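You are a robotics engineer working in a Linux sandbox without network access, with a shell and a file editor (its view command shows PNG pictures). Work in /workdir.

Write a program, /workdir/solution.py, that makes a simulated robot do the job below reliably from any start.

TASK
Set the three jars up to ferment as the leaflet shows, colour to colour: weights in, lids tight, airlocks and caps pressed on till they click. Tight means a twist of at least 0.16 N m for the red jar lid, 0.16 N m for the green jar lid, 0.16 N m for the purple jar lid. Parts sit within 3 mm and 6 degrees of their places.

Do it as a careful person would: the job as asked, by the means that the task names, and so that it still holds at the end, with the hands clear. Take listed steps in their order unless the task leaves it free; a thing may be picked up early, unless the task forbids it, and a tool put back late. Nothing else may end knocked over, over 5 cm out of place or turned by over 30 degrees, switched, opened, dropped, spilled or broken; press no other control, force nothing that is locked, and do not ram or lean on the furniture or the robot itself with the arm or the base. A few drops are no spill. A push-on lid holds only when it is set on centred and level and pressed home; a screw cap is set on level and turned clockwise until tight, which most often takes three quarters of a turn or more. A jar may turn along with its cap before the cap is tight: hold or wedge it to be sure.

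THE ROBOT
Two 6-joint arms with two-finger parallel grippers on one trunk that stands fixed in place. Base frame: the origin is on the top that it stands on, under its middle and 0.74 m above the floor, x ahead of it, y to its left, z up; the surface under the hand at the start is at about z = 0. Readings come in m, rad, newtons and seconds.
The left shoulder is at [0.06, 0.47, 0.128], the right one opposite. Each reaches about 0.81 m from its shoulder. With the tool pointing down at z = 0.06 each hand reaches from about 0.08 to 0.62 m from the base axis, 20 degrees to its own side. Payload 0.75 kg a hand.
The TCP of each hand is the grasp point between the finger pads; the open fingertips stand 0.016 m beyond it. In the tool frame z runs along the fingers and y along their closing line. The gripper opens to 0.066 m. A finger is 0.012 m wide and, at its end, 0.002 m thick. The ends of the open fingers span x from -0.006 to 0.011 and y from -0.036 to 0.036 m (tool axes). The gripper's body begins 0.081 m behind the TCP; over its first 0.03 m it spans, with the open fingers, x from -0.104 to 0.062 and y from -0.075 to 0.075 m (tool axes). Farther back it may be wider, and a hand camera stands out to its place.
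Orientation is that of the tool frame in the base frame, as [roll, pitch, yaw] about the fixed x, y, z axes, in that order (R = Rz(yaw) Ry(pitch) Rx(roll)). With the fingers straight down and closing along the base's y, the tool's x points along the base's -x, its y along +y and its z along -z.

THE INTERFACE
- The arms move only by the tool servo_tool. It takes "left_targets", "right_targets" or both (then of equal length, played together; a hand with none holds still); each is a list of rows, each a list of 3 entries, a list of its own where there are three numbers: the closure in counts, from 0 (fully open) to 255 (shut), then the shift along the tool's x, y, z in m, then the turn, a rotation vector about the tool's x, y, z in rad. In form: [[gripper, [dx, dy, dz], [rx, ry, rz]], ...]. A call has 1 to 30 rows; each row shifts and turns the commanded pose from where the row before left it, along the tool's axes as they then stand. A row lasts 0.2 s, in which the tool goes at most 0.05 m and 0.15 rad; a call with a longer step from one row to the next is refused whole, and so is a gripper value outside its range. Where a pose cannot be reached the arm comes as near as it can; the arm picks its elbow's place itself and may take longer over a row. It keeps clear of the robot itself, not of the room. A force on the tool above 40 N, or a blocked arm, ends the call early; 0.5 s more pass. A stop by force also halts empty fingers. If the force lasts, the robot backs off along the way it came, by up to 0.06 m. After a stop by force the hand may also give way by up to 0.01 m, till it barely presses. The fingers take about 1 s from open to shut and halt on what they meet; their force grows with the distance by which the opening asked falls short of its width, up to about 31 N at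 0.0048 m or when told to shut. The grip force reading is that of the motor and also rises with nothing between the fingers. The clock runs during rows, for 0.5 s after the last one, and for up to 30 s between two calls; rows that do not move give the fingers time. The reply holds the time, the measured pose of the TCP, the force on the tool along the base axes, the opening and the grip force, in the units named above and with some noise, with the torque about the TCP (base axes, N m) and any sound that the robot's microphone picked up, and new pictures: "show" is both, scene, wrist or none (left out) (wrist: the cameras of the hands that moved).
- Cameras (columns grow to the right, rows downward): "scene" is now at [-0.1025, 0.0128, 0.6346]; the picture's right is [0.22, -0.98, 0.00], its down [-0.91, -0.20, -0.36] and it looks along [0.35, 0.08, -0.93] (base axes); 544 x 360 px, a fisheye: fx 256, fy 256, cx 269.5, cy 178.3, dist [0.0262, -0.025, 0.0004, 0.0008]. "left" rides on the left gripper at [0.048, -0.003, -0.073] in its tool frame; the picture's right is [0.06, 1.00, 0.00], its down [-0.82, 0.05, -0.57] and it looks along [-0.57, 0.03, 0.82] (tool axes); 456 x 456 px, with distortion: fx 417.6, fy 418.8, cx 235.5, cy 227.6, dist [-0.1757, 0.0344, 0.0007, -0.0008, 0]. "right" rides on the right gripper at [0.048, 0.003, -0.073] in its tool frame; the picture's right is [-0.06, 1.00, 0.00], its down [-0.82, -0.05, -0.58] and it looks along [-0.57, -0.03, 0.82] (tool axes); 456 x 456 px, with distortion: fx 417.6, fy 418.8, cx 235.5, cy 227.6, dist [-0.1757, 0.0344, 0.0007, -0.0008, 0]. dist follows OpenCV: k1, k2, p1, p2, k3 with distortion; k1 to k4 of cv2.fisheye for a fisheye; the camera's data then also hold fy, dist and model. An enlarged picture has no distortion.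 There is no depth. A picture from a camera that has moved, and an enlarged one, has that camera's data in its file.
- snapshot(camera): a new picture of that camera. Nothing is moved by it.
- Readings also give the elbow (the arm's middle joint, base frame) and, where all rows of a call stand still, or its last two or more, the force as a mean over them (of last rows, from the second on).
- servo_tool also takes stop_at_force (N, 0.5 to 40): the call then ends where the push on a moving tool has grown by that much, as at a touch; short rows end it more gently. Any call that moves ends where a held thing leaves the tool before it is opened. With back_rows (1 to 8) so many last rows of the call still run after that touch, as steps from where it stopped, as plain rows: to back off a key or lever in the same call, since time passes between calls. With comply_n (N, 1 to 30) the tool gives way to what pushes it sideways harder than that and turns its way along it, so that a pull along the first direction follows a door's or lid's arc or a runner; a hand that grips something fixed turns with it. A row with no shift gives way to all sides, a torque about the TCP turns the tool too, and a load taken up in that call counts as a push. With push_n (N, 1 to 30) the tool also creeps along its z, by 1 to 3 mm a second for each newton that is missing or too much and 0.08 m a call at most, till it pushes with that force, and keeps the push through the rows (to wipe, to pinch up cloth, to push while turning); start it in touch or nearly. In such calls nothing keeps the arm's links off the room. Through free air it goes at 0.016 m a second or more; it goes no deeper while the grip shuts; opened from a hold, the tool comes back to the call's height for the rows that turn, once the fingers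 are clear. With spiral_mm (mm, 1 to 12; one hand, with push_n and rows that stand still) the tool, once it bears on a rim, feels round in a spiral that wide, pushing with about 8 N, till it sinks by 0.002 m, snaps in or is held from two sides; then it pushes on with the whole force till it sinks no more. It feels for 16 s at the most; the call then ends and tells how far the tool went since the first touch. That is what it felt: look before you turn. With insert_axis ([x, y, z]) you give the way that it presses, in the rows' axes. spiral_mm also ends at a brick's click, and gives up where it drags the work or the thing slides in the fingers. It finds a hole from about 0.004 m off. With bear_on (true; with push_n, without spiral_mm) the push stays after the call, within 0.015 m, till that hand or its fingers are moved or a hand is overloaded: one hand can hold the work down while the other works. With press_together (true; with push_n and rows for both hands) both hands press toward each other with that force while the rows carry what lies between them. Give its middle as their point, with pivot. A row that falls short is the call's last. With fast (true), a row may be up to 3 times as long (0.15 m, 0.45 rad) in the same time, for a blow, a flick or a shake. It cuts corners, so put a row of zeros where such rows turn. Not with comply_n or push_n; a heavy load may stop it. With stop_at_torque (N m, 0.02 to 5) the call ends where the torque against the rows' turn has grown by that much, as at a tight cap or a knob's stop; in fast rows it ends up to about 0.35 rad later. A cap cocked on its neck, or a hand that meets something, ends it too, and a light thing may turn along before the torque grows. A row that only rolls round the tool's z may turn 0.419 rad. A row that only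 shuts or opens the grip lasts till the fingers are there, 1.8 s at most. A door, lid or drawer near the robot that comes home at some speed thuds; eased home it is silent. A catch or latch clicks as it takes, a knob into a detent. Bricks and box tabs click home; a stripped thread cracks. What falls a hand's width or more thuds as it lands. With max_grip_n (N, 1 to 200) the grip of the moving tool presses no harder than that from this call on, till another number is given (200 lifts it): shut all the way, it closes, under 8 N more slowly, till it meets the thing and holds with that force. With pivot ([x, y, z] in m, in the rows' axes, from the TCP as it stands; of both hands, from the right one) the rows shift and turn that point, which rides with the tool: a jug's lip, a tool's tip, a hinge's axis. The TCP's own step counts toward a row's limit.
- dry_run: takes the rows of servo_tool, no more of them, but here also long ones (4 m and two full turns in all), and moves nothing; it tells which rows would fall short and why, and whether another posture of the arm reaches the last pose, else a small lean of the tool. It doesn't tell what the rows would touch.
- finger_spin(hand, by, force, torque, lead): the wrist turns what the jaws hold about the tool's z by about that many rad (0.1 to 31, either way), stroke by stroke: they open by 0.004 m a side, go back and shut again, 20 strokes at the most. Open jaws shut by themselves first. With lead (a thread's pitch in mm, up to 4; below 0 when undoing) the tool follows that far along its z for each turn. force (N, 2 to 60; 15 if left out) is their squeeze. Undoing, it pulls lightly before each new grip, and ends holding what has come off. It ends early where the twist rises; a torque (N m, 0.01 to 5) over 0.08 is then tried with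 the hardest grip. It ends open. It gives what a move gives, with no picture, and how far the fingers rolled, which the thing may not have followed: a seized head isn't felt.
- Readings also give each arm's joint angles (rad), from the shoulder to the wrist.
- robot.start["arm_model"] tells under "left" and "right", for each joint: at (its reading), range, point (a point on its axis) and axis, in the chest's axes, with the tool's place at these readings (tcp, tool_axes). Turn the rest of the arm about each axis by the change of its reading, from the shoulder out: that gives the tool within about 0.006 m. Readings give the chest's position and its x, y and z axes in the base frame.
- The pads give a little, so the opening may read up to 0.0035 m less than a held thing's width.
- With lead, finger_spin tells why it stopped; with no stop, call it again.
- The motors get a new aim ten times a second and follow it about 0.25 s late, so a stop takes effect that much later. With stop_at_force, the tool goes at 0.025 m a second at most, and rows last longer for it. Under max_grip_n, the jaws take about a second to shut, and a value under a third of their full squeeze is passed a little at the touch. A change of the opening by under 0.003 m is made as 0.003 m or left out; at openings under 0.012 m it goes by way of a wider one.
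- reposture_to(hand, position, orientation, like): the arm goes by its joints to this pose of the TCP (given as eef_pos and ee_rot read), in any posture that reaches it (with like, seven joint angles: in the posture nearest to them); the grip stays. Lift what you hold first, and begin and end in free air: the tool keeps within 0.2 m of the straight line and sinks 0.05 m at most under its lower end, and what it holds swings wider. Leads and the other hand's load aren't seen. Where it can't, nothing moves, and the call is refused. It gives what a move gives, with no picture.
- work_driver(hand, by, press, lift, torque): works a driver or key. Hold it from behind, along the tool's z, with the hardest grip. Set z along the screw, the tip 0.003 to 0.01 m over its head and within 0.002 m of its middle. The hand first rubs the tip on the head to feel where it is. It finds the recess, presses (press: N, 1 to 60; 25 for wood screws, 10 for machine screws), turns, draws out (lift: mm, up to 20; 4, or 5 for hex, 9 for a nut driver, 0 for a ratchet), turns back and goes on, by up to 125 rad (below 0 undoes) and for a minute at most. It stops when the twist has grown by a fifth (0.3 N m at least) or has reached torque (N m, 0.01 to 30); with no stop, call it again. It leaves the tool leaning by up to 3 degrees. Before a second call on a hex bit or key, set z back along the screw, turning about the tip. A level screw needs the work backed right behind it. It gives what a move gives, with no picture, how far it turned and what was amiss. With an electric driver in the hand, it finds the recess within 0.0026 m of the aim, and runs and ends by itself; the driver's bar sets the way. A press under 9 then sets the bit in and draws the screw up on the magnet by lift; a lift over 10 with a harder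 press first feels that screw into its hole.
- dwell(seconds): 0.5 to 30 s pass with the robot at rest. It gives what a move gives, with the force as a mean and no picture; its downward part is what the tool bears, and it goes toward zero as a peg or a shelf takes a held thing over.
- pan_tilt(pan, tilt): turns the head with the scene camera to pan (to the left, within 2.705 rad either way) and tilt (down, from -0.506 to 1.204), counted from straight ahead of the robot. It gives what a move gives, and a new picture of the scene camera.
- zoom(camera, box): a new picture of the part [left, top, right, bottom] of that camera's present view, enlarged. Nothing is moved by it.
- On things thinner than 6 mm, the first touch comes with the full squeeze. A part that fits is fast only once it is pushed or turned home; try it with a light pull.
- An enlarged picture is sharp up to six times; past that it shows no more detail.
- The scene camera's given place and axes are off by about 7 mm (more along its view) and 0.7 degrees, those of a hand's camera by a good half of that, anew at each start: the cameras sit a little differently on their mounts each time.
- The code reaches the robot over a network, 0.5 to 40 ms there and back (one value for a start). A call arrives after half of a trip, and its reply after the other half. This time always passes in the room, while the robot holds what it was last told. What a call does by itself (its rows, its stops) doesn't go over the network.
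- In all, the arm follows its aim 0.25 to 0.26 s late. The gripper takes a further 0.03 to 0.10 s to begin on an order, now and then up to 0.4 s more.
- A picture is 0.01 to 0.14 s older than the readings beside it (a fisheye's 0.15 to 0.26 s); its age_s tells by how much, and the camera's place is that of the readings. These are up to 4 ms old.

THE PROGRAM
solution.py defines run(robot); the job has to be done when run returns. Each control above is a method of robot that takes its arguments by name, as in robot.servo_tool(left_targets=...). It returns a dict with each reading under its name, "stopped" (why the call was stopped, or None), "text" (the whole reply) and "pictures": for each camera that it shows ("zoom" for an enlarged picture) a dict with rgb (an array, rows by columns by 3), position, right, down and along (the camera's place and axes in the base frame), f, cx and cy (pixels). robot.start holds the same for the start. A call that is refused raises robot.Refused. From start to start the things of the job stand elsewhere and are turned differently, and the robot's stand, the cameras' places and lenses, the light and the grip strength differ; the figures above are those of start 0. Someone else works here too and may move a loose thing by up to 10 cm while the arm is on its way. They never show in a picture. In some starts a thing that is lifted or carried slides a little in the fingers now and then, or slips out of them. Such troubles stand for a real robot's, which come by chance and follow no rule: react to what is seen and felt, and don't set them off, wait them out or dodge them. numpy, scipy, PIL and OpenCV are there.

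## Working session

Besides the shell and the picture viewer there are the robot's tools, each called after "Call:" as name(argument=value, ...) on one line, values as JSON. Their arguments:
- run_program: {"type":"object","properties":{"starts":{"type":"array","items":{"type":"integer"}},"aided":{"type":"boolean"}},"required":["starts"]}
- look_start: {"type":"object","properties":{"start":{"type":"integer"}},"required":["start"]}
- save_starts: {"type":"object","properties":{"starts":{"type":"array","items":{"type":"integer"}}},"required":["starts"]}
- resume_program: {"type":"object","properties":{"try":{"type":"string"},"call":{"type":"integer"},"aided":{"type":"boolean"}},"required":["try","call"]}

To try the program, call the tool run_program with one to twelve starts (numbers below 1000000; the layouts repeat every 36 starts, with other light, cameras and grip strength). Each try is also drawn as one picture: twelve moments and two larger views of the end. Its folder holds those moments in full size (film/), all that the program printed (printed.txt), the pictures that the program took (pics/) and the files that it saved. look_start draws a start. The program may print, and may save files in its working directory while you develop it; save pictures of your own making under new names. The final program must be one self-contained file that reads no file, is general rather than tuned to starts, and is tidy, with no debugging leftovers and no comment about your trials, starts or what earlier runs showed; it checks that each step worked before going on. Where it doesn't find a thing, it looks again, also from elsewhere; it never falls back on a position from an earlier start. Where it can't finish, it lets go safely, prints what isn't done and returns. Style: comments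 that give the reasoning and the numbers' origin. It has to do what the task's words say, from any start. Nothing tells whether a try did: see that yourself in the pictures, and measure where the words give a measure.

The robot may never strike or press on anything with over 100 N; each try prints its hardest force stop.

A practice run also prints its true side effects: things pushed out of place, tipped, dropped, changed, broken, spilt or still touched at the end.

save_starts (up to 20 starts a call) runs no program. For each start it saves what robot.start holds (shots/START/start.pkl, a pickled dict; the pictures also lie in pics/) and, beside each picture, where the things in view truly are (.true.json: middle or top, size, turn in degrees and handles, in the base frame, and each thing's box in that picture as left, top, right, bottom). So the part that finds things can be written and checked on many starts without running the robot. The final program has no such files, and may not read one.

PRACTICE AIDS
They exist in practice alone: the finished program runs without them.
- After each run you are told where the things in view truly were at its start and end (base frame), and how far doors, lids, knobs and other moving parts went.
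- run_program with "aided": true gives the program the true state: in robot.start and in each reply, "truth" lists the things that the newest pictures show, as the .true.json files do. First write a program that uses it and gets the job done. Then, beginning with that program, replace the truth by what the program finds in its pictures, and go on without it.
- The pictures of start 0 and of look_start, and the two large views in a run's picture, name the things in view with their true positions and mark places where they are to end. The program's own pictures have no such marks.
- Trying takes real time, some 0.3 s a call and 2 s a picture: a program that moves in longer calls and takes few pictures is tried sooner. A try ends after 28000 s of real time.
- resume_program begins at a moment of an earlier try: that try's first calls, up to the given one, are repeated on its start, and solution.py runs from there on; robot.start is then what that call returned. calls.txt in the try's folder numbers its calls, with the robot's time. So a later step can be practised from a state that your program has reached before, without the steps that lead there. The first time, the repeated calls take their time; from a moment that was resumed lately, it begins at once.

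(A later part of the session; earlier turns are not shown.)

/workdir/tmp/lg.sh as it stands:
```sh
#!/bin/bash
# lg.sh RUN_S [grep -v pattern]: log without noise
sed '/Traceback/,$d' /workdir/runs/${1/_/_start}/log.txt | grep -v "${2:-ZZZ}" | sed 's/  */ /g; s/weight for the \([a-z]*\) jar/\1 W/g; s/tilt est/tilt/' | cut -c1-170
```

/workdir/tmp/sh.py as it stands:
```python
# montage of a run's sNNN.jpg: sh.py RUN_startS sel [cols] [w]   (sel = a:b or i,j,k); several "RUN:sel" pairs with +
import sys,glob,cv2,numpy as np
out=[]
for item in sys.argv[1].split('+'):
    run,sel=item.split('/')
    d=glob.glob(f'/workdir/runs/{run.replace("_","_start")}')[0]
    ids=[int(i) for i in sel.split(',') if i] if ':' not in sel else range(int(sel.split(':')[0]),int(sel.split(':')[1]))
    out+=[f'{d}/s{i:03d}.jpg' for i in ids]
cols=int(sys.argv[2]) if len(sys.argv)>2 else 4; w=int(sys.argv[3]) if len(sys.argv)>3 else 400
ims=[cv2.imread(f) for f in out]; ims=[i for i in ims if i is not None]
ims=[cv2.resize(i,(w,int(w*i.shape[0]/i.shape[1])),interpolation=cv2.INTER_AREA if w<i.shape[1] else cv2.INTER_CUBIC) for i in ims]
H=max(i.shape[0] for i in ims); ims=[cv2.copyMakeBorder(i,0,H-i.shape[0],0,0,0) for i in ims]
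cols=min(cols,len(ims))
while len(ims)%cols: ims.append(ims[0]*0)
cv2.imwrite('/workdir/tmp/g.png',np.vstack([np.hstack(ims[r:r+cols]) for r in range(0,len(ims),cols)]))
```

Call:
run_program(starts=[1,7,9,12,13,15,16,17], aided=true)

```text
start 1: the program ran to its end; ended at 1173 s after 736 calls; force stops 0; side effects: none; picture: runs/031_start1/film.png
truly, at the start (base frame, m): jar of peppers middle [0.166, 0.276, 0.055], turned 74.0 degrees; glass weight middle [0.415, 0.29, 0.012], turned -61.0 degrees; jar of pickles middle [0.588, 0.464, 0.055], turned -120.0 degrees; glass weight middle [0.499, 0.219, 0.012], turned 159.0 degrees; jar of beets middle [0.164, 0.179, 0.055], turned 157.0 degrees; glass weight middle [0.199, 0.42, 0.012], turned 88.0 degrees; red jar lid middle [0.506, -0.324, 0.011], turned -66.0 degrees; red airlock middle [0.224, -0.194, 0.016], turned -71.0 degrees; red airlock cap middle [0.435, 0.169, 0.007], turned 15.0 degrees; green jar lid middle [0.475, 0.094, 0.011], turned 69.0 degrees; green airlock middle [0.217, -0.063, 0.016], turned 38.0 degrees; green airlock cap middle [0.45, 0.016, 0.007], turned 158.0 degrees; purple jar lid middle [0.437, -0.064, 0.011], turned 83.0 degrees; purple airlock middle [0.182, -0.324, 0.016], turned -126.0 degrees; purple airlock cap middle [0.135, -0.322, 0.007], turned -98.0 degrees; airlock block middle [0.42, -0.225, 0.011], turned -90.0 degrees
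truly, at the end (base frame, m): jar of peppers middle [0.35, 0.205, 0.065], turned -1.0 degrees; jar of pickles middle [0.349, 0.1, 0.065], turned 180.0 degrees; jar of beets middle [0.35, -0.005, 0.065], turned 90.0 degrees; red jar lid middle [0.35, 0.205, 0.118], turned 68.0 degrees; red airlock middle [0.35, 0.205, 0.16], turned 34.0 degrees; red airlock cap middle [0.35, 0.205, 0.198], turned -134.0 degrees; green jar lid middle [0.349, 0.1, 0.118], turned -156.0 degrees; green airlock middle [0.349, 0.1, 0.16], turned -166.0 degrees; green airlock cap middle [0.349, 0.1, 0.198], turned 98.0 degrees; purple jar lid middle [0.35, -0.005, 0.118], turned -111.0 degrees; purple airlock middle [0.35, -0.005, 0.16], turned 164.0 degrees; purple airlock cap middle [0.35, -0.005, 0.198], turned 142.0 degrees
calls 736 pics 237 cpu 109 MB 324 troubles 0 | All three jars are set up. |

start 7: the program ran to its end; ended at 1303 s after 775 calls; force stops 1, the hardest at 40 N; side effects: none; picture: runs/031_start7/film.png
truly, at the start (base frame, m): jar of peppers middle [0.471, 0.407, 0.055], turned 165.0 degrees; glass weight middle [0.362, 0.412, 0.012], turned 138.0 degrees; jar of pickles middle [0.411, 0.591, 0.055], turned 21.0 degrees; glass weight middle [0.463, 0.147, 0.012], turned -89.0 degrees; jar of beets middle [0.242, 0.554, 0.055], turned -141.0 degrees; glass weight middle [0.223, 0.285, 0.012], turned -112.0 degrees; red jar lid middle [0.168, -0.184, 0.011], turned -106.0 degrees; red airlock middle [0.288, -0.024, 0.016], turned -18.0 degrees; red airlock cap middle [0.168, -0.362, 0.007], turned 139.0 degrees; green jar lid middle [0.392, -0.393, 0.011], turned 59.0 degrees; green airlock middle [0.159, -0.283, 0.016], turned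 -25.0 degrees; green airlock cap middle [0.303, -0.252, 0.007], turned 150.0 degrees; purple jar lid middle [0.212, 0.089, 0.011], turned -132.0 degrees; purple airlock middle [0.497, 0.017, 0.016], turned -91.0 degrees; purple airlock cap middle [0.43, -0.056, 0.007], turned 71.0 degrees; airlock block middle [0.42, -0.225, 0.011], turned -90.0 degrees
truly, at the end (base frame, m): jar of peppers middle [0.35, 0.205, 0.065], turned 88.0 degrees; jar of pickles middle [0.35, 0.1, 0.065], turned -90.0 degrees; jar of beets middle [0.35, -0.005, 0.065], turned -1.0 degrees; red jar lid middle [0.35, 0.205, 0.118], turned 91.0 degrees; red airlock middle [0.288, -0.024, 0.016], turned -18.0 degrees; red airlock cap middle [0.168, -0.362, 0.007], turned 139.0 degrees; green jar lid middle [0.35, 0.1, 0.118], turned -77.0 degrees; green airlock middle [0.35, 0.1, 0.16], turned -99.0 degrees; green airlock cap middle [0.35, 0.1, 0.198], turned -75.0 degrees; purple jar lid middle [0.35, -0.005, 0.118], turned -179.0 degrees; purple airlock middle [0.35, -0.005, 0.16], turned 179.0 degrees; purple airlock cap middle [0.35, -0.005, 0.198], turned 10.0 degrees
calls 775 pics 283 cpu 407 MB 325 troubles 10 | Not done: red airlock, red cap | rA[ -65 -228 -144] rC[-189 -565 -191]

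start 9: the program ran to its end; ended at 1122 s after 706 calls; force stops 5, the hardest at 44 N; side effects: none; picture: runs/031_start9/film.png
truly, at the start (base frame, m): jar of peppers middle [0.428, 0.522, 0.055], turned 81.0 degrees; glass weight middle [0.304, 0.403, 0.012], turned 58.0 degrees; jar of pickles middle [0.086, 0.168, 0.055], turned 175.0 degrees; glass weight middle [0.19, -0.013, 0.012], turned 151.0 degrees; jar of beets middle [0.427, 0.383, 0.055], turned 116.0 degrees; glass weight middle [0.304, 0.273, 0.012], turned -167.0 degrees; red jar lid middle [0.238, -0.122, 0.011], turned -125.0 degrees; red airlock middle [0.387, -0.467, 0.016], turned 31.0 degrees; red airlock cap middle [0.265, -0.262, 0.007], turned -93.0 degrees; green jar lid middle [0.471, -0.057, 0.011], turned 106.0 degrees; green airlock middle [0.248, -0.408, 0.016], turned -92.0 degrees; green airlock cap middle [0.05, -0.229, 0.007], turned -46.0 degrees; purple jar lid middle [0.225, -0.476, 0.011], turned 56.0 degrees; purple airlock middle [0.285, -0.02, 0.016], turned 86.0 degrees; purple airlock cap middle [0.151, -0.104, 0.007], turned -172.0 degrees; airlock block middle [0.42, -0.325, 0.011], turned -90.0 degrees
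truly, at the end (base frame, m): jar of peppers middle [0.349, 0.105, 0.065], turned 0.0 degrees; glass weight middle [0.349, 0.105, 0.106], turned -4.0 degrees; jar of pickles middle [0.35, 0.0, 0.065], turned 89.0 degrees; glass weight middle [0.19, -0.013, 0.012], turned 151.0 degrees; jar of beets middle [0.463, -0.07, 0.028], turned 60.0 degrees; red jar lid middle [0.349, 0.105, 0.118], turned 167.0 degrees; red airlock middle [0.349, 0.105, 0.16], turned -130.0 degrees; red airlock cap middle [0.349, 0.105, 0.198], turned 177.0 degrees; green jar lid middle [0.35, 0.0, 0.118], turned -90.0 degrees; green airlock middle [0.35, 0.0, 0.16], turned 79.0 degrees; green airlock cap middle [0.35, 0.0, 0.198], turned -171.0 degrees; purple jar lid middle [0.225, -0.476, 0.011], turned 56.0 degrees; purple airlock middle [0.285, -0.02, 0.016], turned 86.0 degrees; purple airlock cap middle [0.151, -0.104, 0.007], turned -172.0 degrees; airlock block middle [0.42, -0.325, 0.011], turned -90.0 degrees
calls 706 pics 269 cpu 143 MB 325 troubles 10 | Not done: purple jar, weight for the purple jar, purple lid, purple airlock, purple cap | pJ[113  34 -37] pW[-112   72   37] pL[-240 -405  -70] pA[-178   51 -107] pC[-312  -32 -154]

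start 12: the program ran to its end; ended at 1315 s after 678 calls; force stops 0; side effects: none; picture: runs/031_start12/film.png
truly, at the start (base frame, m): jar of peppers middle [0.164, 0.104, 0.055], turned 62.0 degrees; glass weight middle [0.316, 0.221, 0.012], turned 31.0 degrees; jar of pickles middle [0.064, 0.169, 0.055], turned 53.0 degrees; glass weight middle [0.174, 0.205, 0.012], turned -97.0 degrees; jar of beets middle [0.349, 0.34, 0.055], turned -138.0 degrees; glass weight middle [0.341, 0.434, 0.012], turned 59.0 degrees; red jar lid middle [0.095, -0.275, 0.011], turned -125.0 degrees; red airlock middle [0.288, -0.315, 0.016], turned -151.0 degrees; red airlock cap middle [0.182, -0.165, 0.007], turned -140.0 degrees; green jar lid middle [0.415, 0.069, 0.011], turned -114.0 degrees; green airlock middle [0.326, -0.193, 0.016], turned -120.0 degrees; green airlock cap middle [0.463, -0.343, 0.007], turned 178.0 degrees; purple jar lid middle [0.129, 0.01, 0.011], turned -155.0 degrees; purple airlock middle [0.428, -0.397, 0.016], turned 59.0 degrees; purple airlock cap middle [0.422, -0.139, 0.007], turned 151.0 degrees; airlock block middle [0.378, -0.312, 0.011], turned -95.0 degrees
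truly, at the end (base frame, m): jar of peppers middle [0.3, 0.106, 0.065], turned 0.0 degrees; glass weight middle [0.299, 0.0, 0.106], turned -121.0 degrees; jar of pickles middle [0.3, 0.0, 0.065], turned 88.0 degrees; jar of beets middle [0.3, -0.105, 0.065], turned -1.0 degrees; red jar lid middle [0.3, 0.106, 0.118], turned 45.0 degrees; red airlock middle [0.3, 0.106, 0.16], turned -162.0 degrees; red airlock cap middle [0.3, 0.106, 0.198], turned -124.0 degrees; green jar lid middle [0.3, 0.0, 0.118], turned -11.0 degrees; green airlock middle [0.326, -0.193, 0.016], turned -120.0 degrees; green airlock cap middle [0.463, -0.343, 0.007], turned 178.0 degrees; purple jar lid middle [0.3, -0.105, 0.118], turned 45.0 degrees; purple airlock middle [0.428, -0.397, 0.016], turned 59.0 degrees; purple airlock cap middle [0.422, -0.139, 0.007], turned 151.0 degrees; airlock block middle [0.378, -0.312, 0.011], turned -95.0 degrees
calls 678 pics 264 cpu 900 MB 325 troubles 10 | Not done: green airlock, purple airlock, green cap, purple cap | gA[  26 -193 -144] pA[ 129 -292 -144] gC[ 164 -343 -191] pC[ 122  -34 -191]

start 13: the program ran to its end; ended at 1564 s after 867 calls; force stops 9, the hardest at 48 N; side effects: none; picture: runs/031_start13/film.png
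truly, at the start (base frame, m): jar of peppers middle [0.102, 0.137, 0.055], turned 115.0 degrees; glass weight middle [0.455, 0.369, 0.012], turned 112.0 degrees; jar of pickles middle [0.371, 0.474, 0.055], turned 78.0 degrees; glass weight middle [0.239, 0.305, 0.012], turned 43.0 degrees; jar of beets middle [0.467, 0.23, 0.055], turned 118.0 degrees; glass weight middle [0.475, 0.565, 0.012], turned 42.0 degrees; red jar lid middle [0.287, -0.285, 0.011], turned -55.0 degrees; red airlock middle [0.224, 0.164, 0.016], turned 24.0 degrees; red airlock cap middle [0.217, 0.221, 0.007], turned -55.0 degrees; green jar lid middle [0.258, -0.164, 0.011], turned 95.0 degrees; green airlock middle [0.432, -0.073, 0.016], turned -135.0 degrees; green airlock cap middle [0.158, -0.012, 0.007], turned -118.0 degrees; purple jar lid middle [0.175, -0.088, 0.011], turned 2.0 degrees; purple airlock middle [0.445, 0.13, 0.016], turned 123.0 degrees; purple airlock cap middle [0.106, -0.14, 0.007], turned -11.0 degrees; airlock block middle [0.42, -0.225, 0.011], turned -90.0 degrees
truly, at the end (base frame, m): jar of peppers middle [0.35, 0.205, 0.065], turned 89.0 degrees; jar of pickles middle [0.35, 0.1, 0.065], turned -1.0 degrees; jar of beets middle [0.35, -0.005, 0.065], turned -91.0 degrees; red jar lid middle [0.35, 0.205, 0.118], turned -23.0 degrees; red airlock middle [0.35, 0.205, 0.16], turned 18.0 degrees; red airlock cap middle [0.35, 0.205, 0.198], turned 48.0 degrees; green jar lid middle [0.35, 0.1, 0.118], turned -109.0 degrees; green airlock middle [0.432, -0.073, 0.016], turned -135.0 degrees; green airlock cap middle [0.158, -0.012, 0.007], turned -118.0 degrees; purple jar lid middle [0.35, -0.005, 0.118], turned 158.0 degrees; purple airlock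 middle [0.445, 0.13, 0.016], turned 123.0 degrees; purple airlock cap middle [0.106, -0.14, 0.007], turned -11.0 degrees
calls 867 pics 305 cpu 814 MB 325 troubles 17 | Not done: green airlock, purple airlock, green cap, purple cap | gA[  82 -173 -144] pA[  95  135 -144] gC[-192 -112 -191] pC[-244 -135 -191]

start 15: the program ran to its end; ended at 1398 s after 895 calls; force stops 0; side effects: none; picture: runs/031_start15/film.png
truly, at the start (base frame, m): jar of peppers middle [0.136, 0.139, 0.055], turned 8.0 degrees; glass weight middle [0.389, 0.134, 0.012], turned 9.0 degrees; jar of pickles middle [0.056, 0.161, 0.055], turned 102.0 degrees; glass weight middle [0.377, 0.357, 0.012], turned -153.0 degrees; jar of beets middle [0.168, 0.309, 0.055], turned -25.0 degrees; glass weight middle [0.22, 0.447, 0.012], turned 163.0 degrees; red jar lid middle [0.207, -0.11, 0.011], turned 58.0 degrees; red airlock middle [0.457, -0.224, 0.016], turned 54.0 degrees; red airlock cap middle [0.393, -0.065, 0.007], turned 145.0 degrees; green jar lid middle [0.267, -0.364, 0.011], turned -38.0 degrees; green airlock middle [0.113, -0.142, 0.016], turned 172.0 degrees; green airlock cap middle [0.481, -0.358, 0.007], turned 81.0 degrees; purple jar lid middle [0.441, 0.019, 0.011], turned 86.0 degrees; purple airlock middle [0.175, 0.056, 0.016], turned -3.0 degrees; purple airlock cap middle [0.072, -0.285, 0.007], turned 34.0 degrees; airlock block middle [0.37, -0.275, 0.011], turned -90.0 degrees
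truly, at the end (base frame, m): jar of peppers middle [0.3, 0.155, 0.065], turned 0.0 degrees; jar of pickles middle [0.3, 0.05, 0.065], turned -1.0 degrees; jar of beets middle [0.299, -0.055, 0.065], turned -90.0 degrees; red jar lid middle [0.3, 0.155, 0.118], turned 8.0 degrees; red airlock middle [0.3, 0.155, 0.16], turned -150.0 degrees; red airlock cap middle [0.3, 0.155, 0.198], turned 26.0 degrees; green jar lid middle [0.3, 0.05, 0.118], turned -117.0 degrees; green airlock middle [0.3, 0.05, 0.16], turned -63.0 degrees; green airlock cap middle [0.3, 0.05, 0.198], turned -146.0 degrees; purple jar lid middle [0.299, -0.055, 0.118], turned -171.0 degrees; purple airlock middle [0.299, -0.055, 0.16], turned 179.0 degrees; purple airlock cap middle [0.299, -0.055, 0.198], turned 94.0 degrees; airlock block middle [0.37, -0.275, 0.011], turned -90.0 degrees
calls 895 pics 262 cpu 120 MB 325 troubles 2 | All three jars are set up. |

start 16: the program ran to its end; ended at 1350 s after 798 calls; force stops 0; side effects: none; picture: runs/031_start16/film.png
truly, at the start (base frame, m): jar of peppers middle [0.42, 0.218, 0.055], turned -36.0 degrees; glass weight middle [0.077, 0.216, 0.012], turned 138.0 degrees; jar of pickles middle [0.336, 0.314, 0.055], turned 81.0 degrees; glass weight middle [0.223, 0.128, 0.012], turned 78.0 degrees; jar of beets middle [0.116, 0.084, 0.055], turned 117.0 degrees; glass weight middle [0.398, 0.541, 0.012], turned -157.0 degrees; red jar lid middle [0.428, -0.101, 0.011], turned 68.0 degrees; red airlock middle [0.409, 0.043, 0.016], turned -95.0 degrees; red airlock cap middle [0.209, -0.07, 0.007], turned -176.0 degrees; green jar lid middle [0.211, 0.018, 0.011], turned -39.0 degrees; green airlock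 middle [0.434, -0.323, 0.016], turned -101.0 degrees; green airlock cap middle [0.231, -0.194, 0.007], turned 154.0 degrees; purple jar lid middle [0.233, -0.396, 0.011], turned -27.0 degrees; purple airlock middle [0.378, 0.109, 0.016], turned -122.0 degrees; purple airlock cap middle [0.109, -0.08, 0.007], turned 11.0 degrees; airlock block middle [0.37, -0.275, 0.011], turned -90.0 degrees
truly, at the end (base frame, m): jar of peppers middle [0.3, 0.155, 0.065], turned -91.0 degrees; jar of pickles middle [0.3, 0.05, 0.065], turned 0.0 degrees; jar of beets middle [0.3, -0.055, 0.065], turned 89.0 degrees; red jar lid middle [0.3, 0.155, 0.118], turned -70.0 degrees; red airlock middle [0.3, 0.155, 0.16], turned 32.0 degrees; red airlock cap middle [0.3, 0.155, 0.198], turned -87.0 degrees; green jar lid middle [0.3, 0.05, 0.118], turned -122.0 degrees; green airlock middle [0.3, 0.05, 0.16], turned -176.0 degrees; green airlock cap middle [0.3, 0.05, 0.198], turned 49.0 degrees; purple jar lid middle [0.3, -0.055, 0.118], turned 136.0 degrees; purple airlock middle [0.378, 0.109, 0.016], turned -122.0 degrees; purple airlock cap middle [0.109, -0.08, 0.007], turned 11.0 degrees; airlock block middle [0.37, -0.275, 0.011], turned -90.0 degrees
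calls 798 pics 284 cpu 637 MB 324 troubles 7 | Not done: purple airlock, purple cap | pA[  79  164 -144] pC[-191  -24 -191]

start 17: the program ran to its end; ended at 1347 s after 771 calls; force stops 1, the hardest at 40 N; side effects: none; picture: runs/031_start17/film.png
truly, at the start (base frame, m): jar of peppers middle [0.086, 0.214, 0.055], turned 168.0 degrees; glass weight middle [0.274, 0.28, 0.012], turned 24.0 degrees; jar of pickles middle [0.19, 0.29, 0.055], turned 167.0 degrees; glass weight middle [0.339, 0.339, 0.012], turned -161.0 degrees; jar of beets middle [0.4, 0.242, 0.055], turned -97.0 degrees; glass weight middle [0.211, 0.409, 0.012], turned 81.0 degrees; red jar lid middle [0.202, -0.345, 0.011], turned -92.0 degrees; red airlock middle [0.363, -0.019, 0.016], turned -106.0 degrees; red airlock cap middle [0.558, -0.133, 0.007], turned 32.0 degrees; green jar lid middle [0.169, 0.119, 0.011], turned -77.0 degrees; green airlock middle [0.453, -0.385, 0.016], turned 137.0 degrees; green airlock cap middle [0.034, -0.26, 0.007], turned 138.0 degrees; purple jar lid middle [0.116, -0.134, 0.011], turned 69.0 degrees; purple airlock middle [0.441, -0.082, 0.016], turned -15.0 degrees; purple airlock cap middle [0.193, -0.206, 0.007], turned 130.0 degrees; airlock block middle [0.361, -0.251, 0.011], turned -96.0 degrees
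truly, at the end (base frame, m): jar of peppers middle [0.3, 0.155, 0.065], turned 178.0 degrees; glass weight middle [0.301, -0.054, 0.106], turned 95.0 degrees; jar of pickles middle [0.299, 0.05, 0.065], turned 90.0 degrees; glass weight middle [0.3, 0.051, 0.106], turned 154.0 degrees; jar of beets middle [0.3, -0.054, 0.065], turned -180.0 degrees; red jar lid middle [0.3, 0.155, 0.118], turned -103.0 degrees; red airlock middle [0.363, -0.019, 0.016], turned -106.0 degrees; red airlock cap middle [0.558, -0.133, 0.007], turned 32.0 degrees; green jar lid middle [0.299, 0.05, 0.118], turned 165.0 degrees; green airlock middle [0.299, 0.05, 0.16], turned -110.0 degrees; green airlock cap middle [0.299, 0.05, 0.198], turned -11.0 degrees; purple jar lid middle [0.3, -0.054, 0.118], turned -140.0 degrees; purple airlock middle [0.3, -0.054, 0.161], turned -45.0 degrees; purple airlock cap middle [0.193, -0.206, 0.007], turned 130.0 degrees; airlock block middle [0.361, -0.251, 0.011], turned -96.0 degrees
calls 771 pics 286 cpu 578 MB 325 troubles 13 | Not done: red airlock, purple airlock, red cap, purple cap | rA[  63 -174 -144] rC[ 258 -288 -191] pC[-107 -152 -191]
```

```bash
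cd /workdir && for s in 7 9 12 13 15 16 17; do echo "--- $s"; tmp/lg.sh 031_$s | grep "PRINT\|reply: .*force\|REFUSED" | cut -c1-130 | awk '{k=$0; sub(/^\[[0-9 ]*\]/,"",k); if(k!=p) print; p=k}'; done; echo; for s in 1 7 9 12 13 15 16 17; do tmp/lg.sh 031_$s | grep "confirm" | awk '{printf "%s%s:%s", substr($4,1,1), substr($5,1,1), $7; for(i=8;i<=NF;i++) if($i=="turned" && $(i+1)>0) printf "(%s)", $(i+1); printf " "}'; echo; done
```

```text
--- 7
[300 445] PRINT red lid: the red lid cannot be placed as it is held
[300 445] PRINT the red lid cannot be placed as it is held
[402 622] PRINT green lid: the green lid cannot be placed as it is held
[402 622] PRINT the green lid cannot be placed as it is held
[537 893] PRINT green airlock: the green airlock needs another grip
[604 981] reply: ['heard: snap', 'stopped in row 3 (right hand): the force on the tool passed its limit at 40 N (the readings are 
[618 992] PRINT red airlock: there is no way to bring the red airlock nearer
[767 1303] PRINT Not done: red airlock, red cap
--- 9
[75 158] PRINT purple jar: the purple jar is not where it was
[103 197] reply: ['stopped in row 1 (left hand): the force on the tool passed its limit at 40 N (the readings are from after the s
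[103 197] PRINT purple jar: the left arm was stopped: stopped in row 1 (left hand): the force on the tool passed its limit at 40 N
[134 244] reply: ['stopped in row 3 (left hand): the force on the tool passed its limit at 40 N (the readings are from after the s
[134 244] PRINT purple jar: the left arm was stopped: stopped in row 3 (left hand): the force on the tool passed its limit at 40 N
[136 246] reply: ['stopped in row 4 (left hand): the force on the tool passed its limit at 40 N (the readings are from after the s
[136 246] PRINT the left arm was stopped: stopped in row 4 (left hand): the force on the tool passed its limit at 40 N (the readin
[148 257] PRINT purple jar: the purple jar is nowhere to be seen
[317 478] reply: ['stopped in row 6 (right hand): the force on the tool passed its limit at 44 N (the readings are from after the 
[317 478] PRINT red lid: the right arm was stopped: stopped in row 6 (right hand): the force on the tool passed its limit at 44 N 
[474 793] PRINT green airlock: the green airlock needs another grip
[563 920] PRINT red airlock: the red airlock needs another grip
[649 1054] reply: ['heard: snap', 'stopped in row 3 (right hand): the force on the tool passed its limit at 40 N (the readings are
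[698 1122] PRINT Not done: purple jar, purple W, purple lid, purple airlock, purple cap
--- 12
[526 912] PRINT green airlock: there is no way to bring the green airlock nearer
[603 1117] PRINT purple airlock: there is no way to bring the purple airlock nearer
[670 1314] PRINT Not done: green airlock, purple airlock, green cap, purple cap
--- 13
[383 621] PRINT green lid: the fingers missed the green lid
[403 648] PRINT green lid: the green lid cannot be placed as it is held
[403 648] PRINT the green lid cannot be placed as it is held
[421 673] PRINT green lid: the green lid cannot be placed as it is held
[421 673] PRINT the green lid cannot be placed as it is held
[496 844] reply: ['stopped in row 6 (left hand): the force on the tool passed its limit at 47 N (the readings are from after the s
[510 859] reply: ['stopped in row 4 (left hand): the force on the tool passed its limit at 45 N (the readings are from after the s
[524 875] reply: ['stopped in row 5 (left hand): the force on the tool passed its limit at 48 N (the readings are from after the s
[538 890] reply: ['stopped in row 4 (left hand): the force on the tool passed its limit at 40 N (the readings are from after the s
[552 905] reply: ['stopped in row 4 (left hand): the force on the tool passed its limit at 45 N (the readings are from after the s
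[566 921] reply: ['stopped in row 5 (left hand): the force on the tool passed its limit at 48 N (the readings are from after the s
[580 936] reply: ['stopped in row 4 (left hand): the force on the tool passed its limit at 44 N (the readings are from after the s
[594 957] reply: ['stopped in row 21 (left hand): the force on the tool passed its limit at 40 N (the readings are from after the 
[681 1117] PRINT green airlock: there is no way to bring the green airlock nearer
[745 1314] reply: ['stopped in row 3 (left hand): the force on the tool passed its limit at 40 N (the readings are from after the 
[746 1315] PRINT red airlock: the red airlock did not click
[746 1315] PRINT the red airlock cannot be placed as it is held
[797 1373] PRINT purple airlock: there is no way to bring the purple airlock nearer
[859 1564] PRINT Not done: green airlock, purple airlock, green cap, purple cap
--- 15
[398 635] PRINT green lid: the green lid cannot be placed as it is held
[398 635] PRINT the green lid cannot be placed as it is held
[887 1398] PRINT All three jars are set up.
--- 16
[582 963] PRINT green airlock: the green airlock needs another grip
[682 1095] PRINT purple airlock: there is no way to bring the purple airlock nearer
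[790 1350] PRINT Not done: purple airlock, purple cap
--- 17
[347 523] PRINT red lid: the red lid cannot be placed as it is held
[347 523] PRINT the red lid cannot be placed as it is held
[603 1043] PRINT red airlock: there is no way to bring the red airlock nearer
[690 1276] reply: ['stopped in row 3 (right hand): the force on the tool passed its limit at 40 N (the readings are from after the
[691 1277] PRINT purple airlock: the purple airlock did not click
[691 1277] PRINT the purple airlock cannot be placed as it is held
[702 1284] PRINT purple airlock: the purple airlock is nowhere to be seen
[763 1347] PRINT Not done: red airlock, purple airlock, red cap, purple cap

pj:0.80 gj:0.68 rj:0.55 pW:0.00 gW:0.00 rW:0.00 rl:0.79(554) gl:0.85(551) pl:0.85(569) ga:0.92 ra:0.70 pa:0.93 rc:0.68 gc:0.98 pc:0.94 
pj:0.72 gj:0.61 rj:0.68 pW:0.00 gW:0.00 rW:0.00 rl:0.87(538) gl:0.79(552) pl:0.75(543) ga:0.85 pa:0.80 gc:0.98 pc:0.98 
gj:0.75 rj:0.60 gW:0.00 rW:0.00 rl:0.92(548) gl:0.85(543) ga:0.80 ra:0.71 rc:1.00 gc:0.98 
pj:0.84 gj:0.86 rj:0.91 pW:0.00 gW:0.00 rW:0.00 rl:0.94(544) gl:0.94(542) pl:0.79(538) ra:0.95 rc:0.90 
pj:0.75 gj:0.67 rj:0.65 pW:0.00 gW:0.00 rW:0.00 rl:0.92(545) gl:0.79(797) pl:0.79(535) ra:0.85 rc:0.85 
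pj:0.81 gj:0.68 rj:0.82 pW:0.00 gW:0.00 rW:0.00 rl:0.88(550) gl:0.96(554) pl:0.88(544) ga:0.80 ra:0.92 pa:0.92 rc:0.96 gc:0.88 pc:0.90 
pj:0.81 gj:0.72 rj:0.70 pW:0.00 gW:0.00 rW:0.00 rl:0.81(547) gl:0.88(539) pl:0.87(548) ga:0.83 ra:0.80 rc:0.85 gc:0.90 
pj:0.88 gj:0.83 rj:0.86 pW:0.00 gW:0.00 rW:0.00 rl:0.90(536) gl:0.83(540) pl:0.87(861) ga:0.89 gc:0.98 
```

View /workdir/runs/031_start1/film.png

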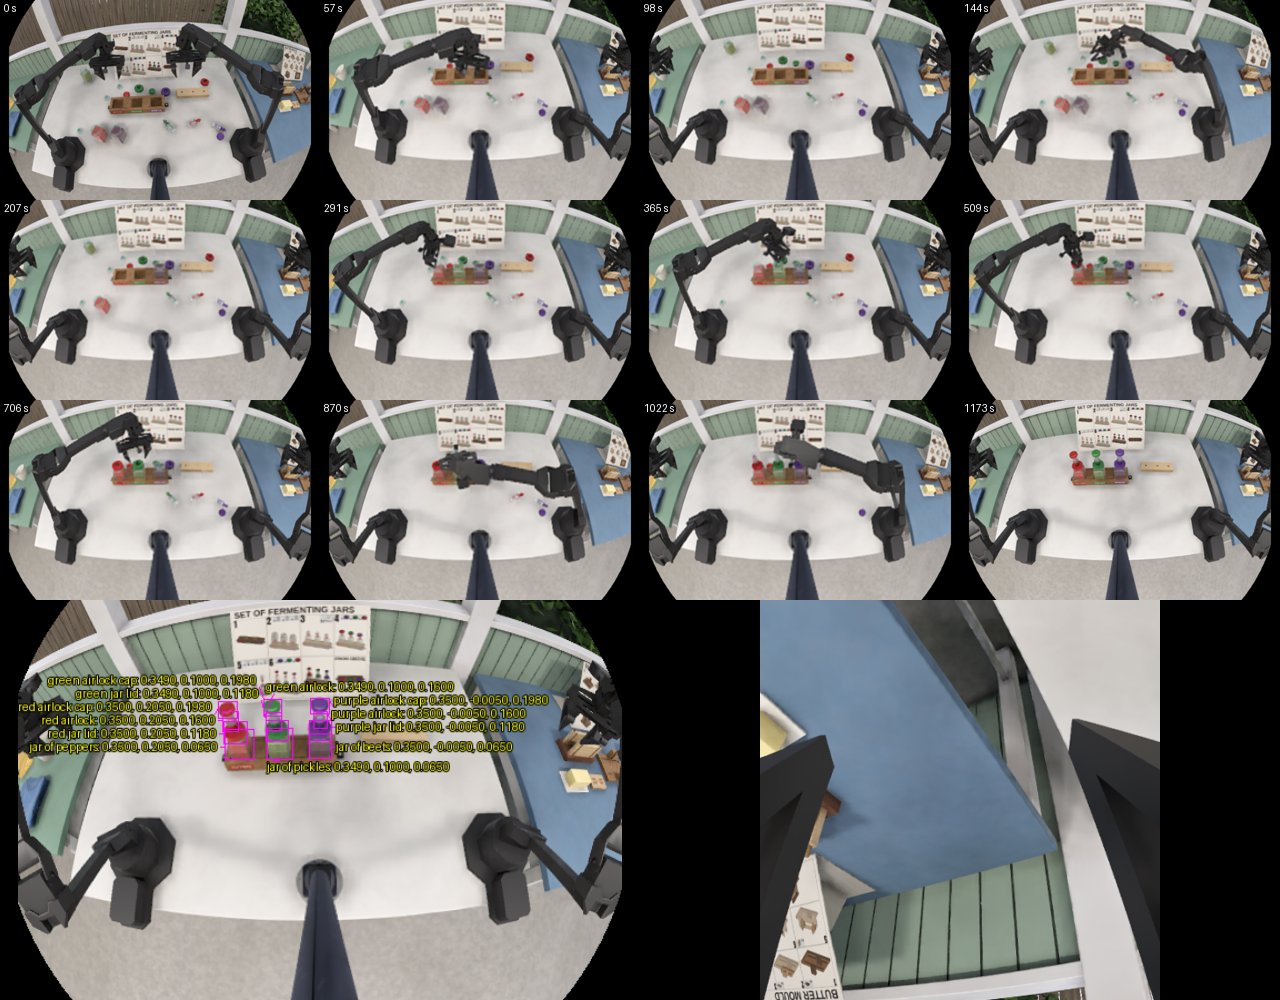

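```bash
cd /workdir && tmp/lg.sh 031_9 | sed -n 4,50p | cut -c1-150; python tmp/sh.py 031_9/2:14 4 320
```

```text
[64 143] ======== fit purple jar (state 64) cpu 22
[73 152] survey 0.1s 16 of 16 
[73 152] pick purple jar left lean 24 cpu 23
[75 158] sight LOST purple jar at [429.5 384. 55. ] true-est [-57.6 -67.4 -0. ] tilt 0 true 0 s1
[75 158] PRINT purple jar: the purple jar is not where it was
[85 164] changed: jar of beets [371.9 316.6 55. ] tilt 0 from [429.2 383.2 55. ]
[85 164] survey 1.1s 16 of 16 
[85 164] pick purple jar left lean 24 cpu 26
[87 172] sight purple jar chg [-0.7 -0.8 -0.2] at [371.8 316.2 54.8] true-est [0.1 0.4 0.2] tilt 0 true 0 s2
[94 182] hold purple jar w=55.6 sc 0.74 chg [-1.1 0. -0.6] [ 0.2 -2.5 -0. ] at [373.3 316.4 65.6] true-est [-0.4 1.2 0.4] tilt 2 true 0 s3
[97 190] hold purple jar w=55.6 sc 0.75 chg [ 0.4 -0.2 -0. ] [-0.1 2.7 -0.3] at [ 347.9 -104.6 100.5] true-est [0.5 0.3 1.5] tilt 2 true 2 s4
[102 195] hold purple jar w=55.6 sc 0.72 chg [0.1 0.4 0.1] [-0.3 -0.1 -0.5] at [ 348.3 -104.1 95.5] true-est [ 0.1 -0.2 1.5] tilt 1 true 1 s5
[103 197] reply: ['stopped in row 1 (left hand): the force on the tool passed its limit at 40 N (the readings are from after the stop); the commanded 
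[103 197] PRINT purple jar: the left arm was stopped: stopped in row 1 (left hand): the force on the tool passed its limit at 40 N (the readings are f
[107 206] hold purple jar w=55.6 sc 0.73 chg [-0.8 0.2 -0.5] [ 0.3 -2.4 0.7] at [374.1 316.4 66.4] true-est [-0.3 0.1 0.6] tilt 2 true 1 s6
[111 211] lower to -2.0 off [ 0.5 -0.9 0.2] [-0.1 -0.2 -0. ] F [ 7. -1. 10.] Tz -0.08 w 55.6
[111 211] let go purple jar off [ 0.5 -0.9 0.2] [-0.1 -0.2 -0. ] F [ 7. -1. 10.] Tz -0.08 w 55.6
[122 218] survey 0.2s 16 of 16 
[122 218] pick purple jar left lean -24 cpu 30
[124 225] sight purple jar chg [-2.6 -1.7 -0.2] at [369.1 314.5 55. ] true-est [ 0.7 1.1 -0. ] tilt 0 true 0 s7
[131 236] hold purple jar w=55.6 sc 0.80 chg [ 0.3 0.2 -0.3] [ 0.7 -0.2 -0.2] at [370.7 315.6 63.9] true-est [1.1 0.9 0.1] tilt 0 true 1 s8
[133 243] hold purple jar w=55.6 sc 0.80 chg [0. 0.3 0.1] [-0.2 0.2 -0.1] at [ 350.8 -103.7 101.3] true-est [0.6 1.4 0.7] tilt 1 true 1 s9
[134 244] reply: ['stopped in row 3 (left hand): the force on the tool passed its limit at 40 N (the readings are from after the stop); the commanded 
[134 244] PRINT purple jar: the left arm was stopped: stopped in row 3 (left hand): the force on the tool passed its limit at 40 N (the readings are f
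[136 246] reply: ['stopped in row 4 (left hand): the force on the tool passed its limit at 40 N (the readings are from after the stop); the commanded 
[136 246] PRINT the left arm was stopped: stopped in row 4 (left hand): the force on the tool passed its limit at 40 N (the readings are from after th
[136 246] let go purple jar F [-12. 20. -6.] Tz 0.03 w 55.6
[148 257] changed: jar of beets [357.5 -91.4 93. ] tilt 0 from [369.8 315.6 55. ]
[148 257] survey 2.0s 15 of 16 s10 
 BAD purple jar (0.00) no pose true [357.5 -91.4 93. ]
[148 257] PRINT purple jar: the purple jar is nowhere to be seen
[156 257] survey 2.0s 15 of 16 s11 
 BAD purple jar (0.00) no pose true [357.5 -91.4 93. ]
[156 257] PRINT purple jar: the purple jar is nowhere to be seen
[156 257] ======== fit green jar (state 156) cpu 38
[164 257] survey 2.5s 15 of 16 s12 
 BAD purple jar (0.00) no pose true [357.5 -91.4 93. ]
[164 257] pick green jar left lean 12 cpu 43
[166 274] sight green jar chg [-1.3 -0.6 -0.5] at [ 86.8 170. 54.6] true-est [0.2 0.3 0.4] tilt 0 true 0 s13
[174 284] hold green jar w=55.6 sc 0.73 chg [-0.6 0.6 0.1] [-0.3 -0. -0.3] at [ 87.9 168.2 66.7] true-est [ 0.1 -0. 0.3] tilt 0 true 0 s14
[176 291] hold green jar w=55.6 sc 0.75 chg [ 0.9 -0.3 0. ] [ 0.7 -0.3 0.4] at [348.2 4.1 96.9] true-est [0.9 0.6 1.1] tilt 2 true 2 s15
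[180 295] hold green jar w=55.6 sc 0.78 chg [-0.2 -0.3 -0.5] [ 0.2 -0.1 0.1] at [349.2 1.1 98.2] true-est [ 0.8 -0.4 0.8] tilt 0 true 1 s16
[182 296] lined up [0. 0. 0.]
[184 299] lower to 20.2 off [ 0.2 0.5 19.5] [0.3 0. 0.1] F [ 3. -7. 7.] Tz -0.02 w 55.6
[185 300] lower to 12.5 off [ 0.3 0.7 14. ] [ 0.2 0.1 -0.1] F [ 7. -14. 1.] Tz -0.01 w 55.6
[186 302] lower to 4.8 off [0. 1.1 2.4] [ 0.4 -0. -0.1] F [-3. 6. -1.] Tz 0.04 w 55.6
[187 303] lower to -3.0 off [-0.1 0.8 -0.1] [ 0.4 -0. -0.2] F [ 5. -10. 11.] Tz 0.16 w 55.6
```

View /workdir/tmp/g.png

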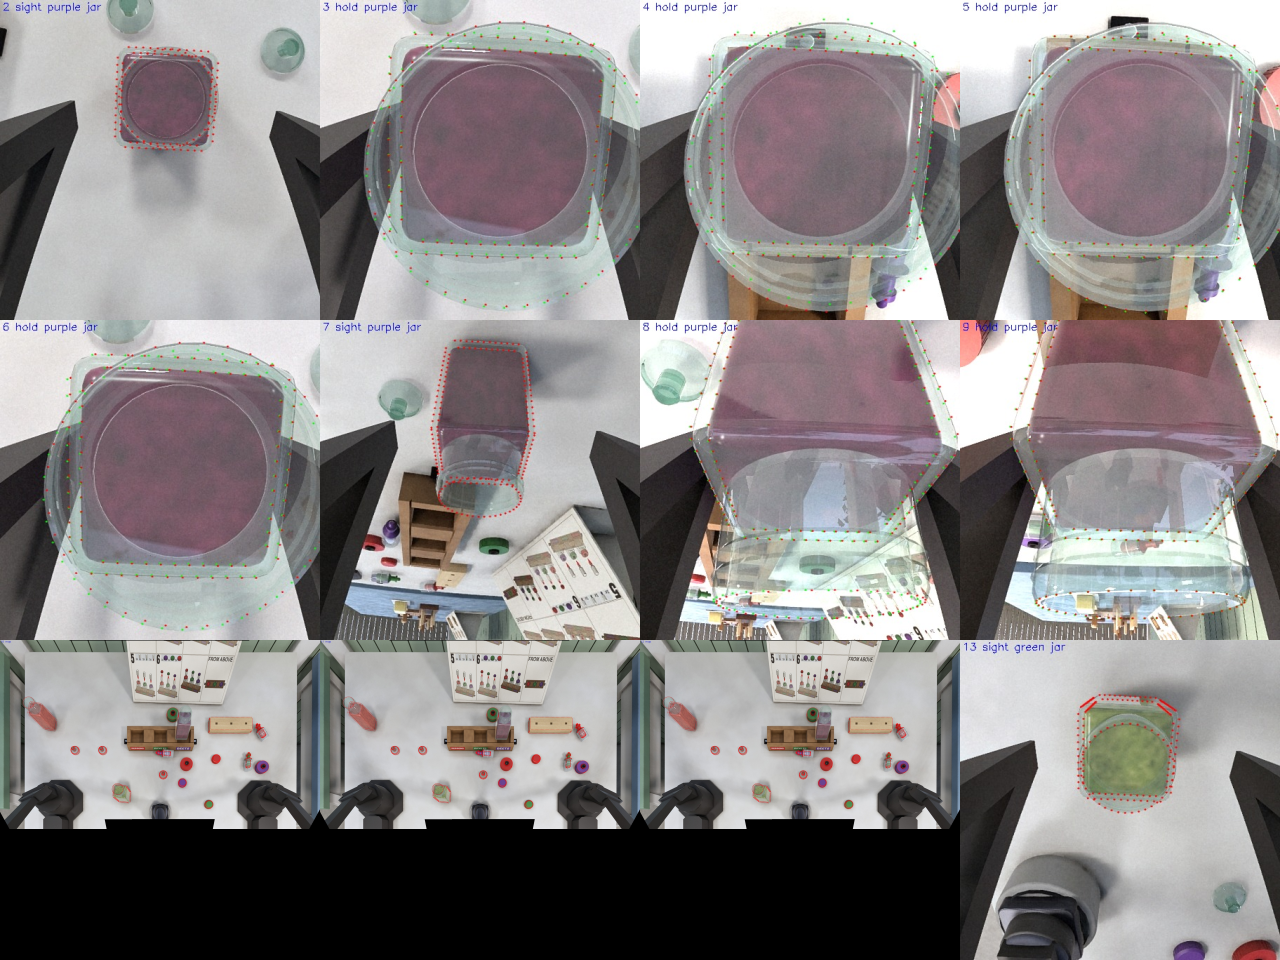

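```bash
cd /workdir && tmp/lg.sh 031_13 | grep -A16 "pick red airlock" | tail -32 | cut -c1-140;  tmp/lg.sh 031_13 | grep -B12 "red airlock did not click" | cut -c1-140 | grep bear; echo; tmp/lg.sh 031_17 | grep -B16 "purple airlock did not click" | cut -c1-150; echo; for s in 1 7 9 12 13 15 16 17; do tmp/lg.sh 031_$s | grep -A1 "snap" | grep bear | sed 's/.*bear \([0-9]*\).*F \(\[[^]]*\]\).*/\1\2/' | tr '\n' ' '; echo; done
```

```text
[733 1300] hold red airlock w=30.2 sc 0.54 chg [ 0.2 0.3 -0.1] [-0.3 0.1 -0.5] at [345.2 206.8 174.3] true-est [ 3. 8.3 11.7] tilt 0 true 6 
[735 1302] lined up [0. 0. 0.]
[737 1305] lower to -1.0 off [-0.2 0. -2.1] [-0.2 0.1 0. ] F [ 1. -3. 6.] Tz 0.13 w 30.2
[738 1306] bear 3 off [-0.2 0.3 -2.7] [-0.1 0.1 0.1] F [-2. -1. 11.] Tz 0.14 w 30.2
[739 1307] bear 6 off [-0.2 0.3 -2.8] [ 0.1 0.2 -0.3] F [ 3. -7. 19.] Tz 0.24 w 30.2
[740 1308] bear 9 off [ 0. 0.3 -2.9] [ 0.2 -0. -0.5] F [ 4. -11. 25.] Tz 0.28 w 30.2
[741 1309] bear 12 off [ 0.1 0.3 -2.9] [ 0.1 -0.1 -0.8] F [ 2. -9. 26.] Tz 0.27 w 30.2
[742 1310] bear 15 off [ 0.1 0.3 -3. ] [-0.1 -0.2 -1. ] F [ 3. -12. 31.] Tz 0.19 w 30.2
[743 1312] bear 18 off [ 0.2 0.2 -3. ] [-0.2 -0.3 -1. ] F [-1. -4. 29.] Tz 0.08 w 30.2
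[744 1313] bear 21 off [ 0.3 0.4 -3.1] [-0.1 -0.2 -1.2] F [-4. -3. 37.] Tz 0.18 w 30.2
[745 1314] reply: ['stopped in row 3 (left hand): the force on the tool passed its limit at 40 N (the readings are from after the stop); the
[745 1314] bear 24 off [ 0.5 0.6 -2.7] [-0.1 -0.3 -1.3] F [ 1. -2. 2.] Tz -0.06 w 30.4
[746 1315] PRINT red airlock: the red airlock did not click
[746 1315] PRINT the red airlock cannot be placed as it is held
--
[757 1322] pick red airlock left lean 52 cpu 473
[761 1334] sight red airlock chg [-1.5 0.4 -0.7] at [423.1 467.8 15.3] true-est [ 1.7 -1.5 0.7] tilt 90 true 90 s75
[768 1343] hold red airlock w=30.2 sc 0.68 chg [ 2.3 0. -4. ] [-0.2 1.6 -0.4] at [424.1 473.3 27.5] true-est [ 1.8 -5. -1.5] tilt 88 true 90
[770 1351] hold red airlock w=30.2 sc 0.68 chg [ 0.1 -0.7 0.1] [-0.1 -0. -0.2] at [342.5 203.6 175.6] true-est [-2.2 -1.5 -2.6] tilt 0 true 
[774 1354] lined up [ 0.9 0.3 -0.3]
[779 1359] lower to -1.0 off [0.4 0.5 4.1] [-0.5 0.1 -0. ] F [ 6. -1. 13.] Tz -0.26 w 30.2
[780 1360] bear 3 off [0.3 0.5 4.1] [-0.4 0.3 0.1] F [-2. 1. 9.] Tz -0.01 w 30.2
[781 1361] bear 6 off [0.3 0.3 3.9] [-0.3 0.4 0.3] F [ 6. 2. 16.] Tz -0.34 w 30.2
[782 1362] bear 9 off [0.6 0.1 3.8] [-0.3 0.2 0.4] F [ 4. 1. 17.] Tz -0.33 w 30.2
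[783 1363] reply: ['heard: snap']
[783 1363] bear 12 off [1.1 0.1 2.8] [-0.1 0.1 0.8] F [13. -0. 24.] Tz -0.56 w 30.2
[784 1364] let go red airlock off [1.8 0.6 2.8] [ 0. 0.1 30.8] F [-8. 2. -6.] Tz 0.21 w 30.2
[788 1369] confirm red airlock share 0.85 [3.7 2.1 5.2] [-1.1 1.5] at [346.9 207.3 164.7] true-est [-3.7 -2.1 -4.7] tilt 2 true 0 turned 0 s
[788 1369] ======== fit purple airlock (state 788) cpu 476
[797 1373] changed: red airlock [343.2 205.1 160. ] tilt 0 from [424.9 466.2 16. ]
[797 1373] survey 1.0s 5 of 6 s79 
 BAD purple airlock (0.00) at [425.8 138. 16. ] true-est [12.5 -7.8 -0. ] tilt 90 true 90 true [438.3 130.3 16. ]
[738 1306] bear 3 off [-0.2 0.3 -2.7] [-0.1 0.1 0.1] F [-2. -1. 11.] Tz 0.14 w 30.2
[739 1307] bear 6 off [-0.2 0.3 -2.8] [ 0.1 0.2 -0.3] F [ 3. -7. 19.] Tz 0.24 w 30.2
[740 1308] bear 9 off [ 0. 0.3 -2.9] [ 0.2 -0. -0.5] F [ 4. -11. 25.] Tz 0.28 w 30.2
[741 1309] bear 12 off [ 0.1 0.3 -2.9] [ 0.1 -0.1 -0.8] F [ 2. -9. 26.] Tz 0.27 w 30.2
[742 1310] bear 15 off [ 0.1 0.3 -3. ] [-0.1 -0.2 -1. ] F [ 3. -12. 31.] Tz 0.19 w 30.2
[743 1312] bear 18 off [ 0.2 0.2 -3. ] [-0.2 -0.3 -1. ] F [-1. -4. 29.] Tz 0.08 w 30.2
[744 1313] bear 21 off [ 0.3 0.4 -3.1] [-0.1 -0.2 -1.2] F [-4. -3. 37.] Tz 0.18 w 30.2
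[745 1314] bear 24 off [ 0.5 0.6 -2.7] [-0.1 -0.3 -1.3] F [ 1. -2. 2.] Tz -0.06 w 30.4

[671 1247] hold purple airlock w=30.2 sc 0.64 chg [-0.4 0.2 -0.4] [0.3 0.4 0.6] at [ 481.5 -220.7 29.5] true-est [-0.6 3. -2.5] tilt 88 true 90 s77
[673 1255] hold purple airlock w=30.2 sc 0.48 chg [-7.5 0.7 -3.9] [0.1 6.1 0.2] at [299.5 -49.2 172.5] true-est [-8.9 4.2 1.5] tilt 6 true 1 s78
[675 1259] hold purple airlock w=30.2 sc 0.61 chg [1. 0.1 1. ] [0. 3.2 0. ] at [291.2 -45.7 174. ] true-est [-7.6 3.7 0. ] tilt 3 true 8 s79
[678 1262] hold purple airlock w=30.2 sc 0.61 chg [ 1.5 0.3 -1.7] [-0.1 0.6 -0.1] at [292.3 -45.9 178.2] true-est [-8.7 2.9 -2.2] tilt 1 true 11 s80
[679 1263] lined up [0.4 0.4 1.2]
[681 1266] lower to -1.0 off [0.8 0.6 4. ] [ 0.6 0.1 -0.4] F [ 7. 6. 13.] Tz -0.07 w 30.2
[682 1267] bear 3 off [0.6 0. 3.9] [ 0.5 0.1 -0.2] F [ 1. -1. 8.] Tz -0.20 w 30.2
[683 1268] bear 6 off [ 0.5 -0.2 3.8] [ 0.5 0.2 -0.2] F [ 6. 6. 15.] Tz 0.18 w 30.2
[684 1269] bear 9 off [ 1.1 -0.3 2.6] [ 0.5 0.2 -0.4] F [ 7. 6. 16.] Tz 0.20 w 30.2
[685 1270] bear 12 off [ 1.1 -0.3 2.4] [ 0.4 0.2 -0.6] F [-6. -7. 14.] Tz 0.09 w 30.2
[686 1271] bear 15 off [ 1.2 -0.2 2.2] [ 0.4 0.3 -0.6] F [-7. -8. 18.] Tz -0.14 w 30.2
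[687 1273] bear 18 off [ 1.2 -0.2 2.1] [ 0.4 0.3 -0.6] F [-4. -6. 22.] Tz -0.03 w 30.2
[688 1274] bear 21 off [ 1.1 -0.1 2.1] [ 0.2 0.3 -0.7] F [ 5. 2. 31.] Tz 0.43 w 30.2
[689 1275] bear 24 off [ 1. -0.1 2.1] [ 0.2 0.4 -0.9] F [ 1. -3. 29.] Tz 0.20 w 30.2
[690 1276] reply: ['stopped in row 3 (right hand): the force on the tool passed its limit at 40 N (the readings are from after the stop); the commande
[690 1276] bear 27 off [ 0.1 -0.3 2.8] [ 0.2 0.7 -1. ] F [-10. -9. -5.] Tz -0.16 w 30.2
[691 1277] PRINT purple airlock: the purple airlock did not click

18[ 2. -5. 17.] 15[ 4. 4. 27.] 15[ 3. 7. 18.] 6[-0. -3. 16.] 12[ 8. 15. 24.] 6[ 4. 6. 16.] 
24[ 0. -0. -0.] 15[ 3. -11. 21.] 15[ 4. 7. 23.] 12[ 0. 1. 16.] 
12[-0. 5. 20.] 21[ 4. 14. 27.] 15[4. 9. 4.] 27[ 6. 9. 29.] 
18[ 2. 18. 25.] 9[ 4. -7. 16.] 
12[13. -0. 24.] 6[ 8. -8. 19.] 
18[ 5. 7. 23.] 15[ 2. -2. 15.] 18[-2. -2. 23.] 21[ 7. -8. 30.] 6[ -4. -11. 4.] 15[-0. -2. 18.] 
12[ 1. 5. 15.] 12[ 5. 1. 23.] 15[ 6. -11. 31.] 15[ 0. 3. 20.] 
18[ 3. 4. 21.] 12[ 1. 2. 17.] 
```

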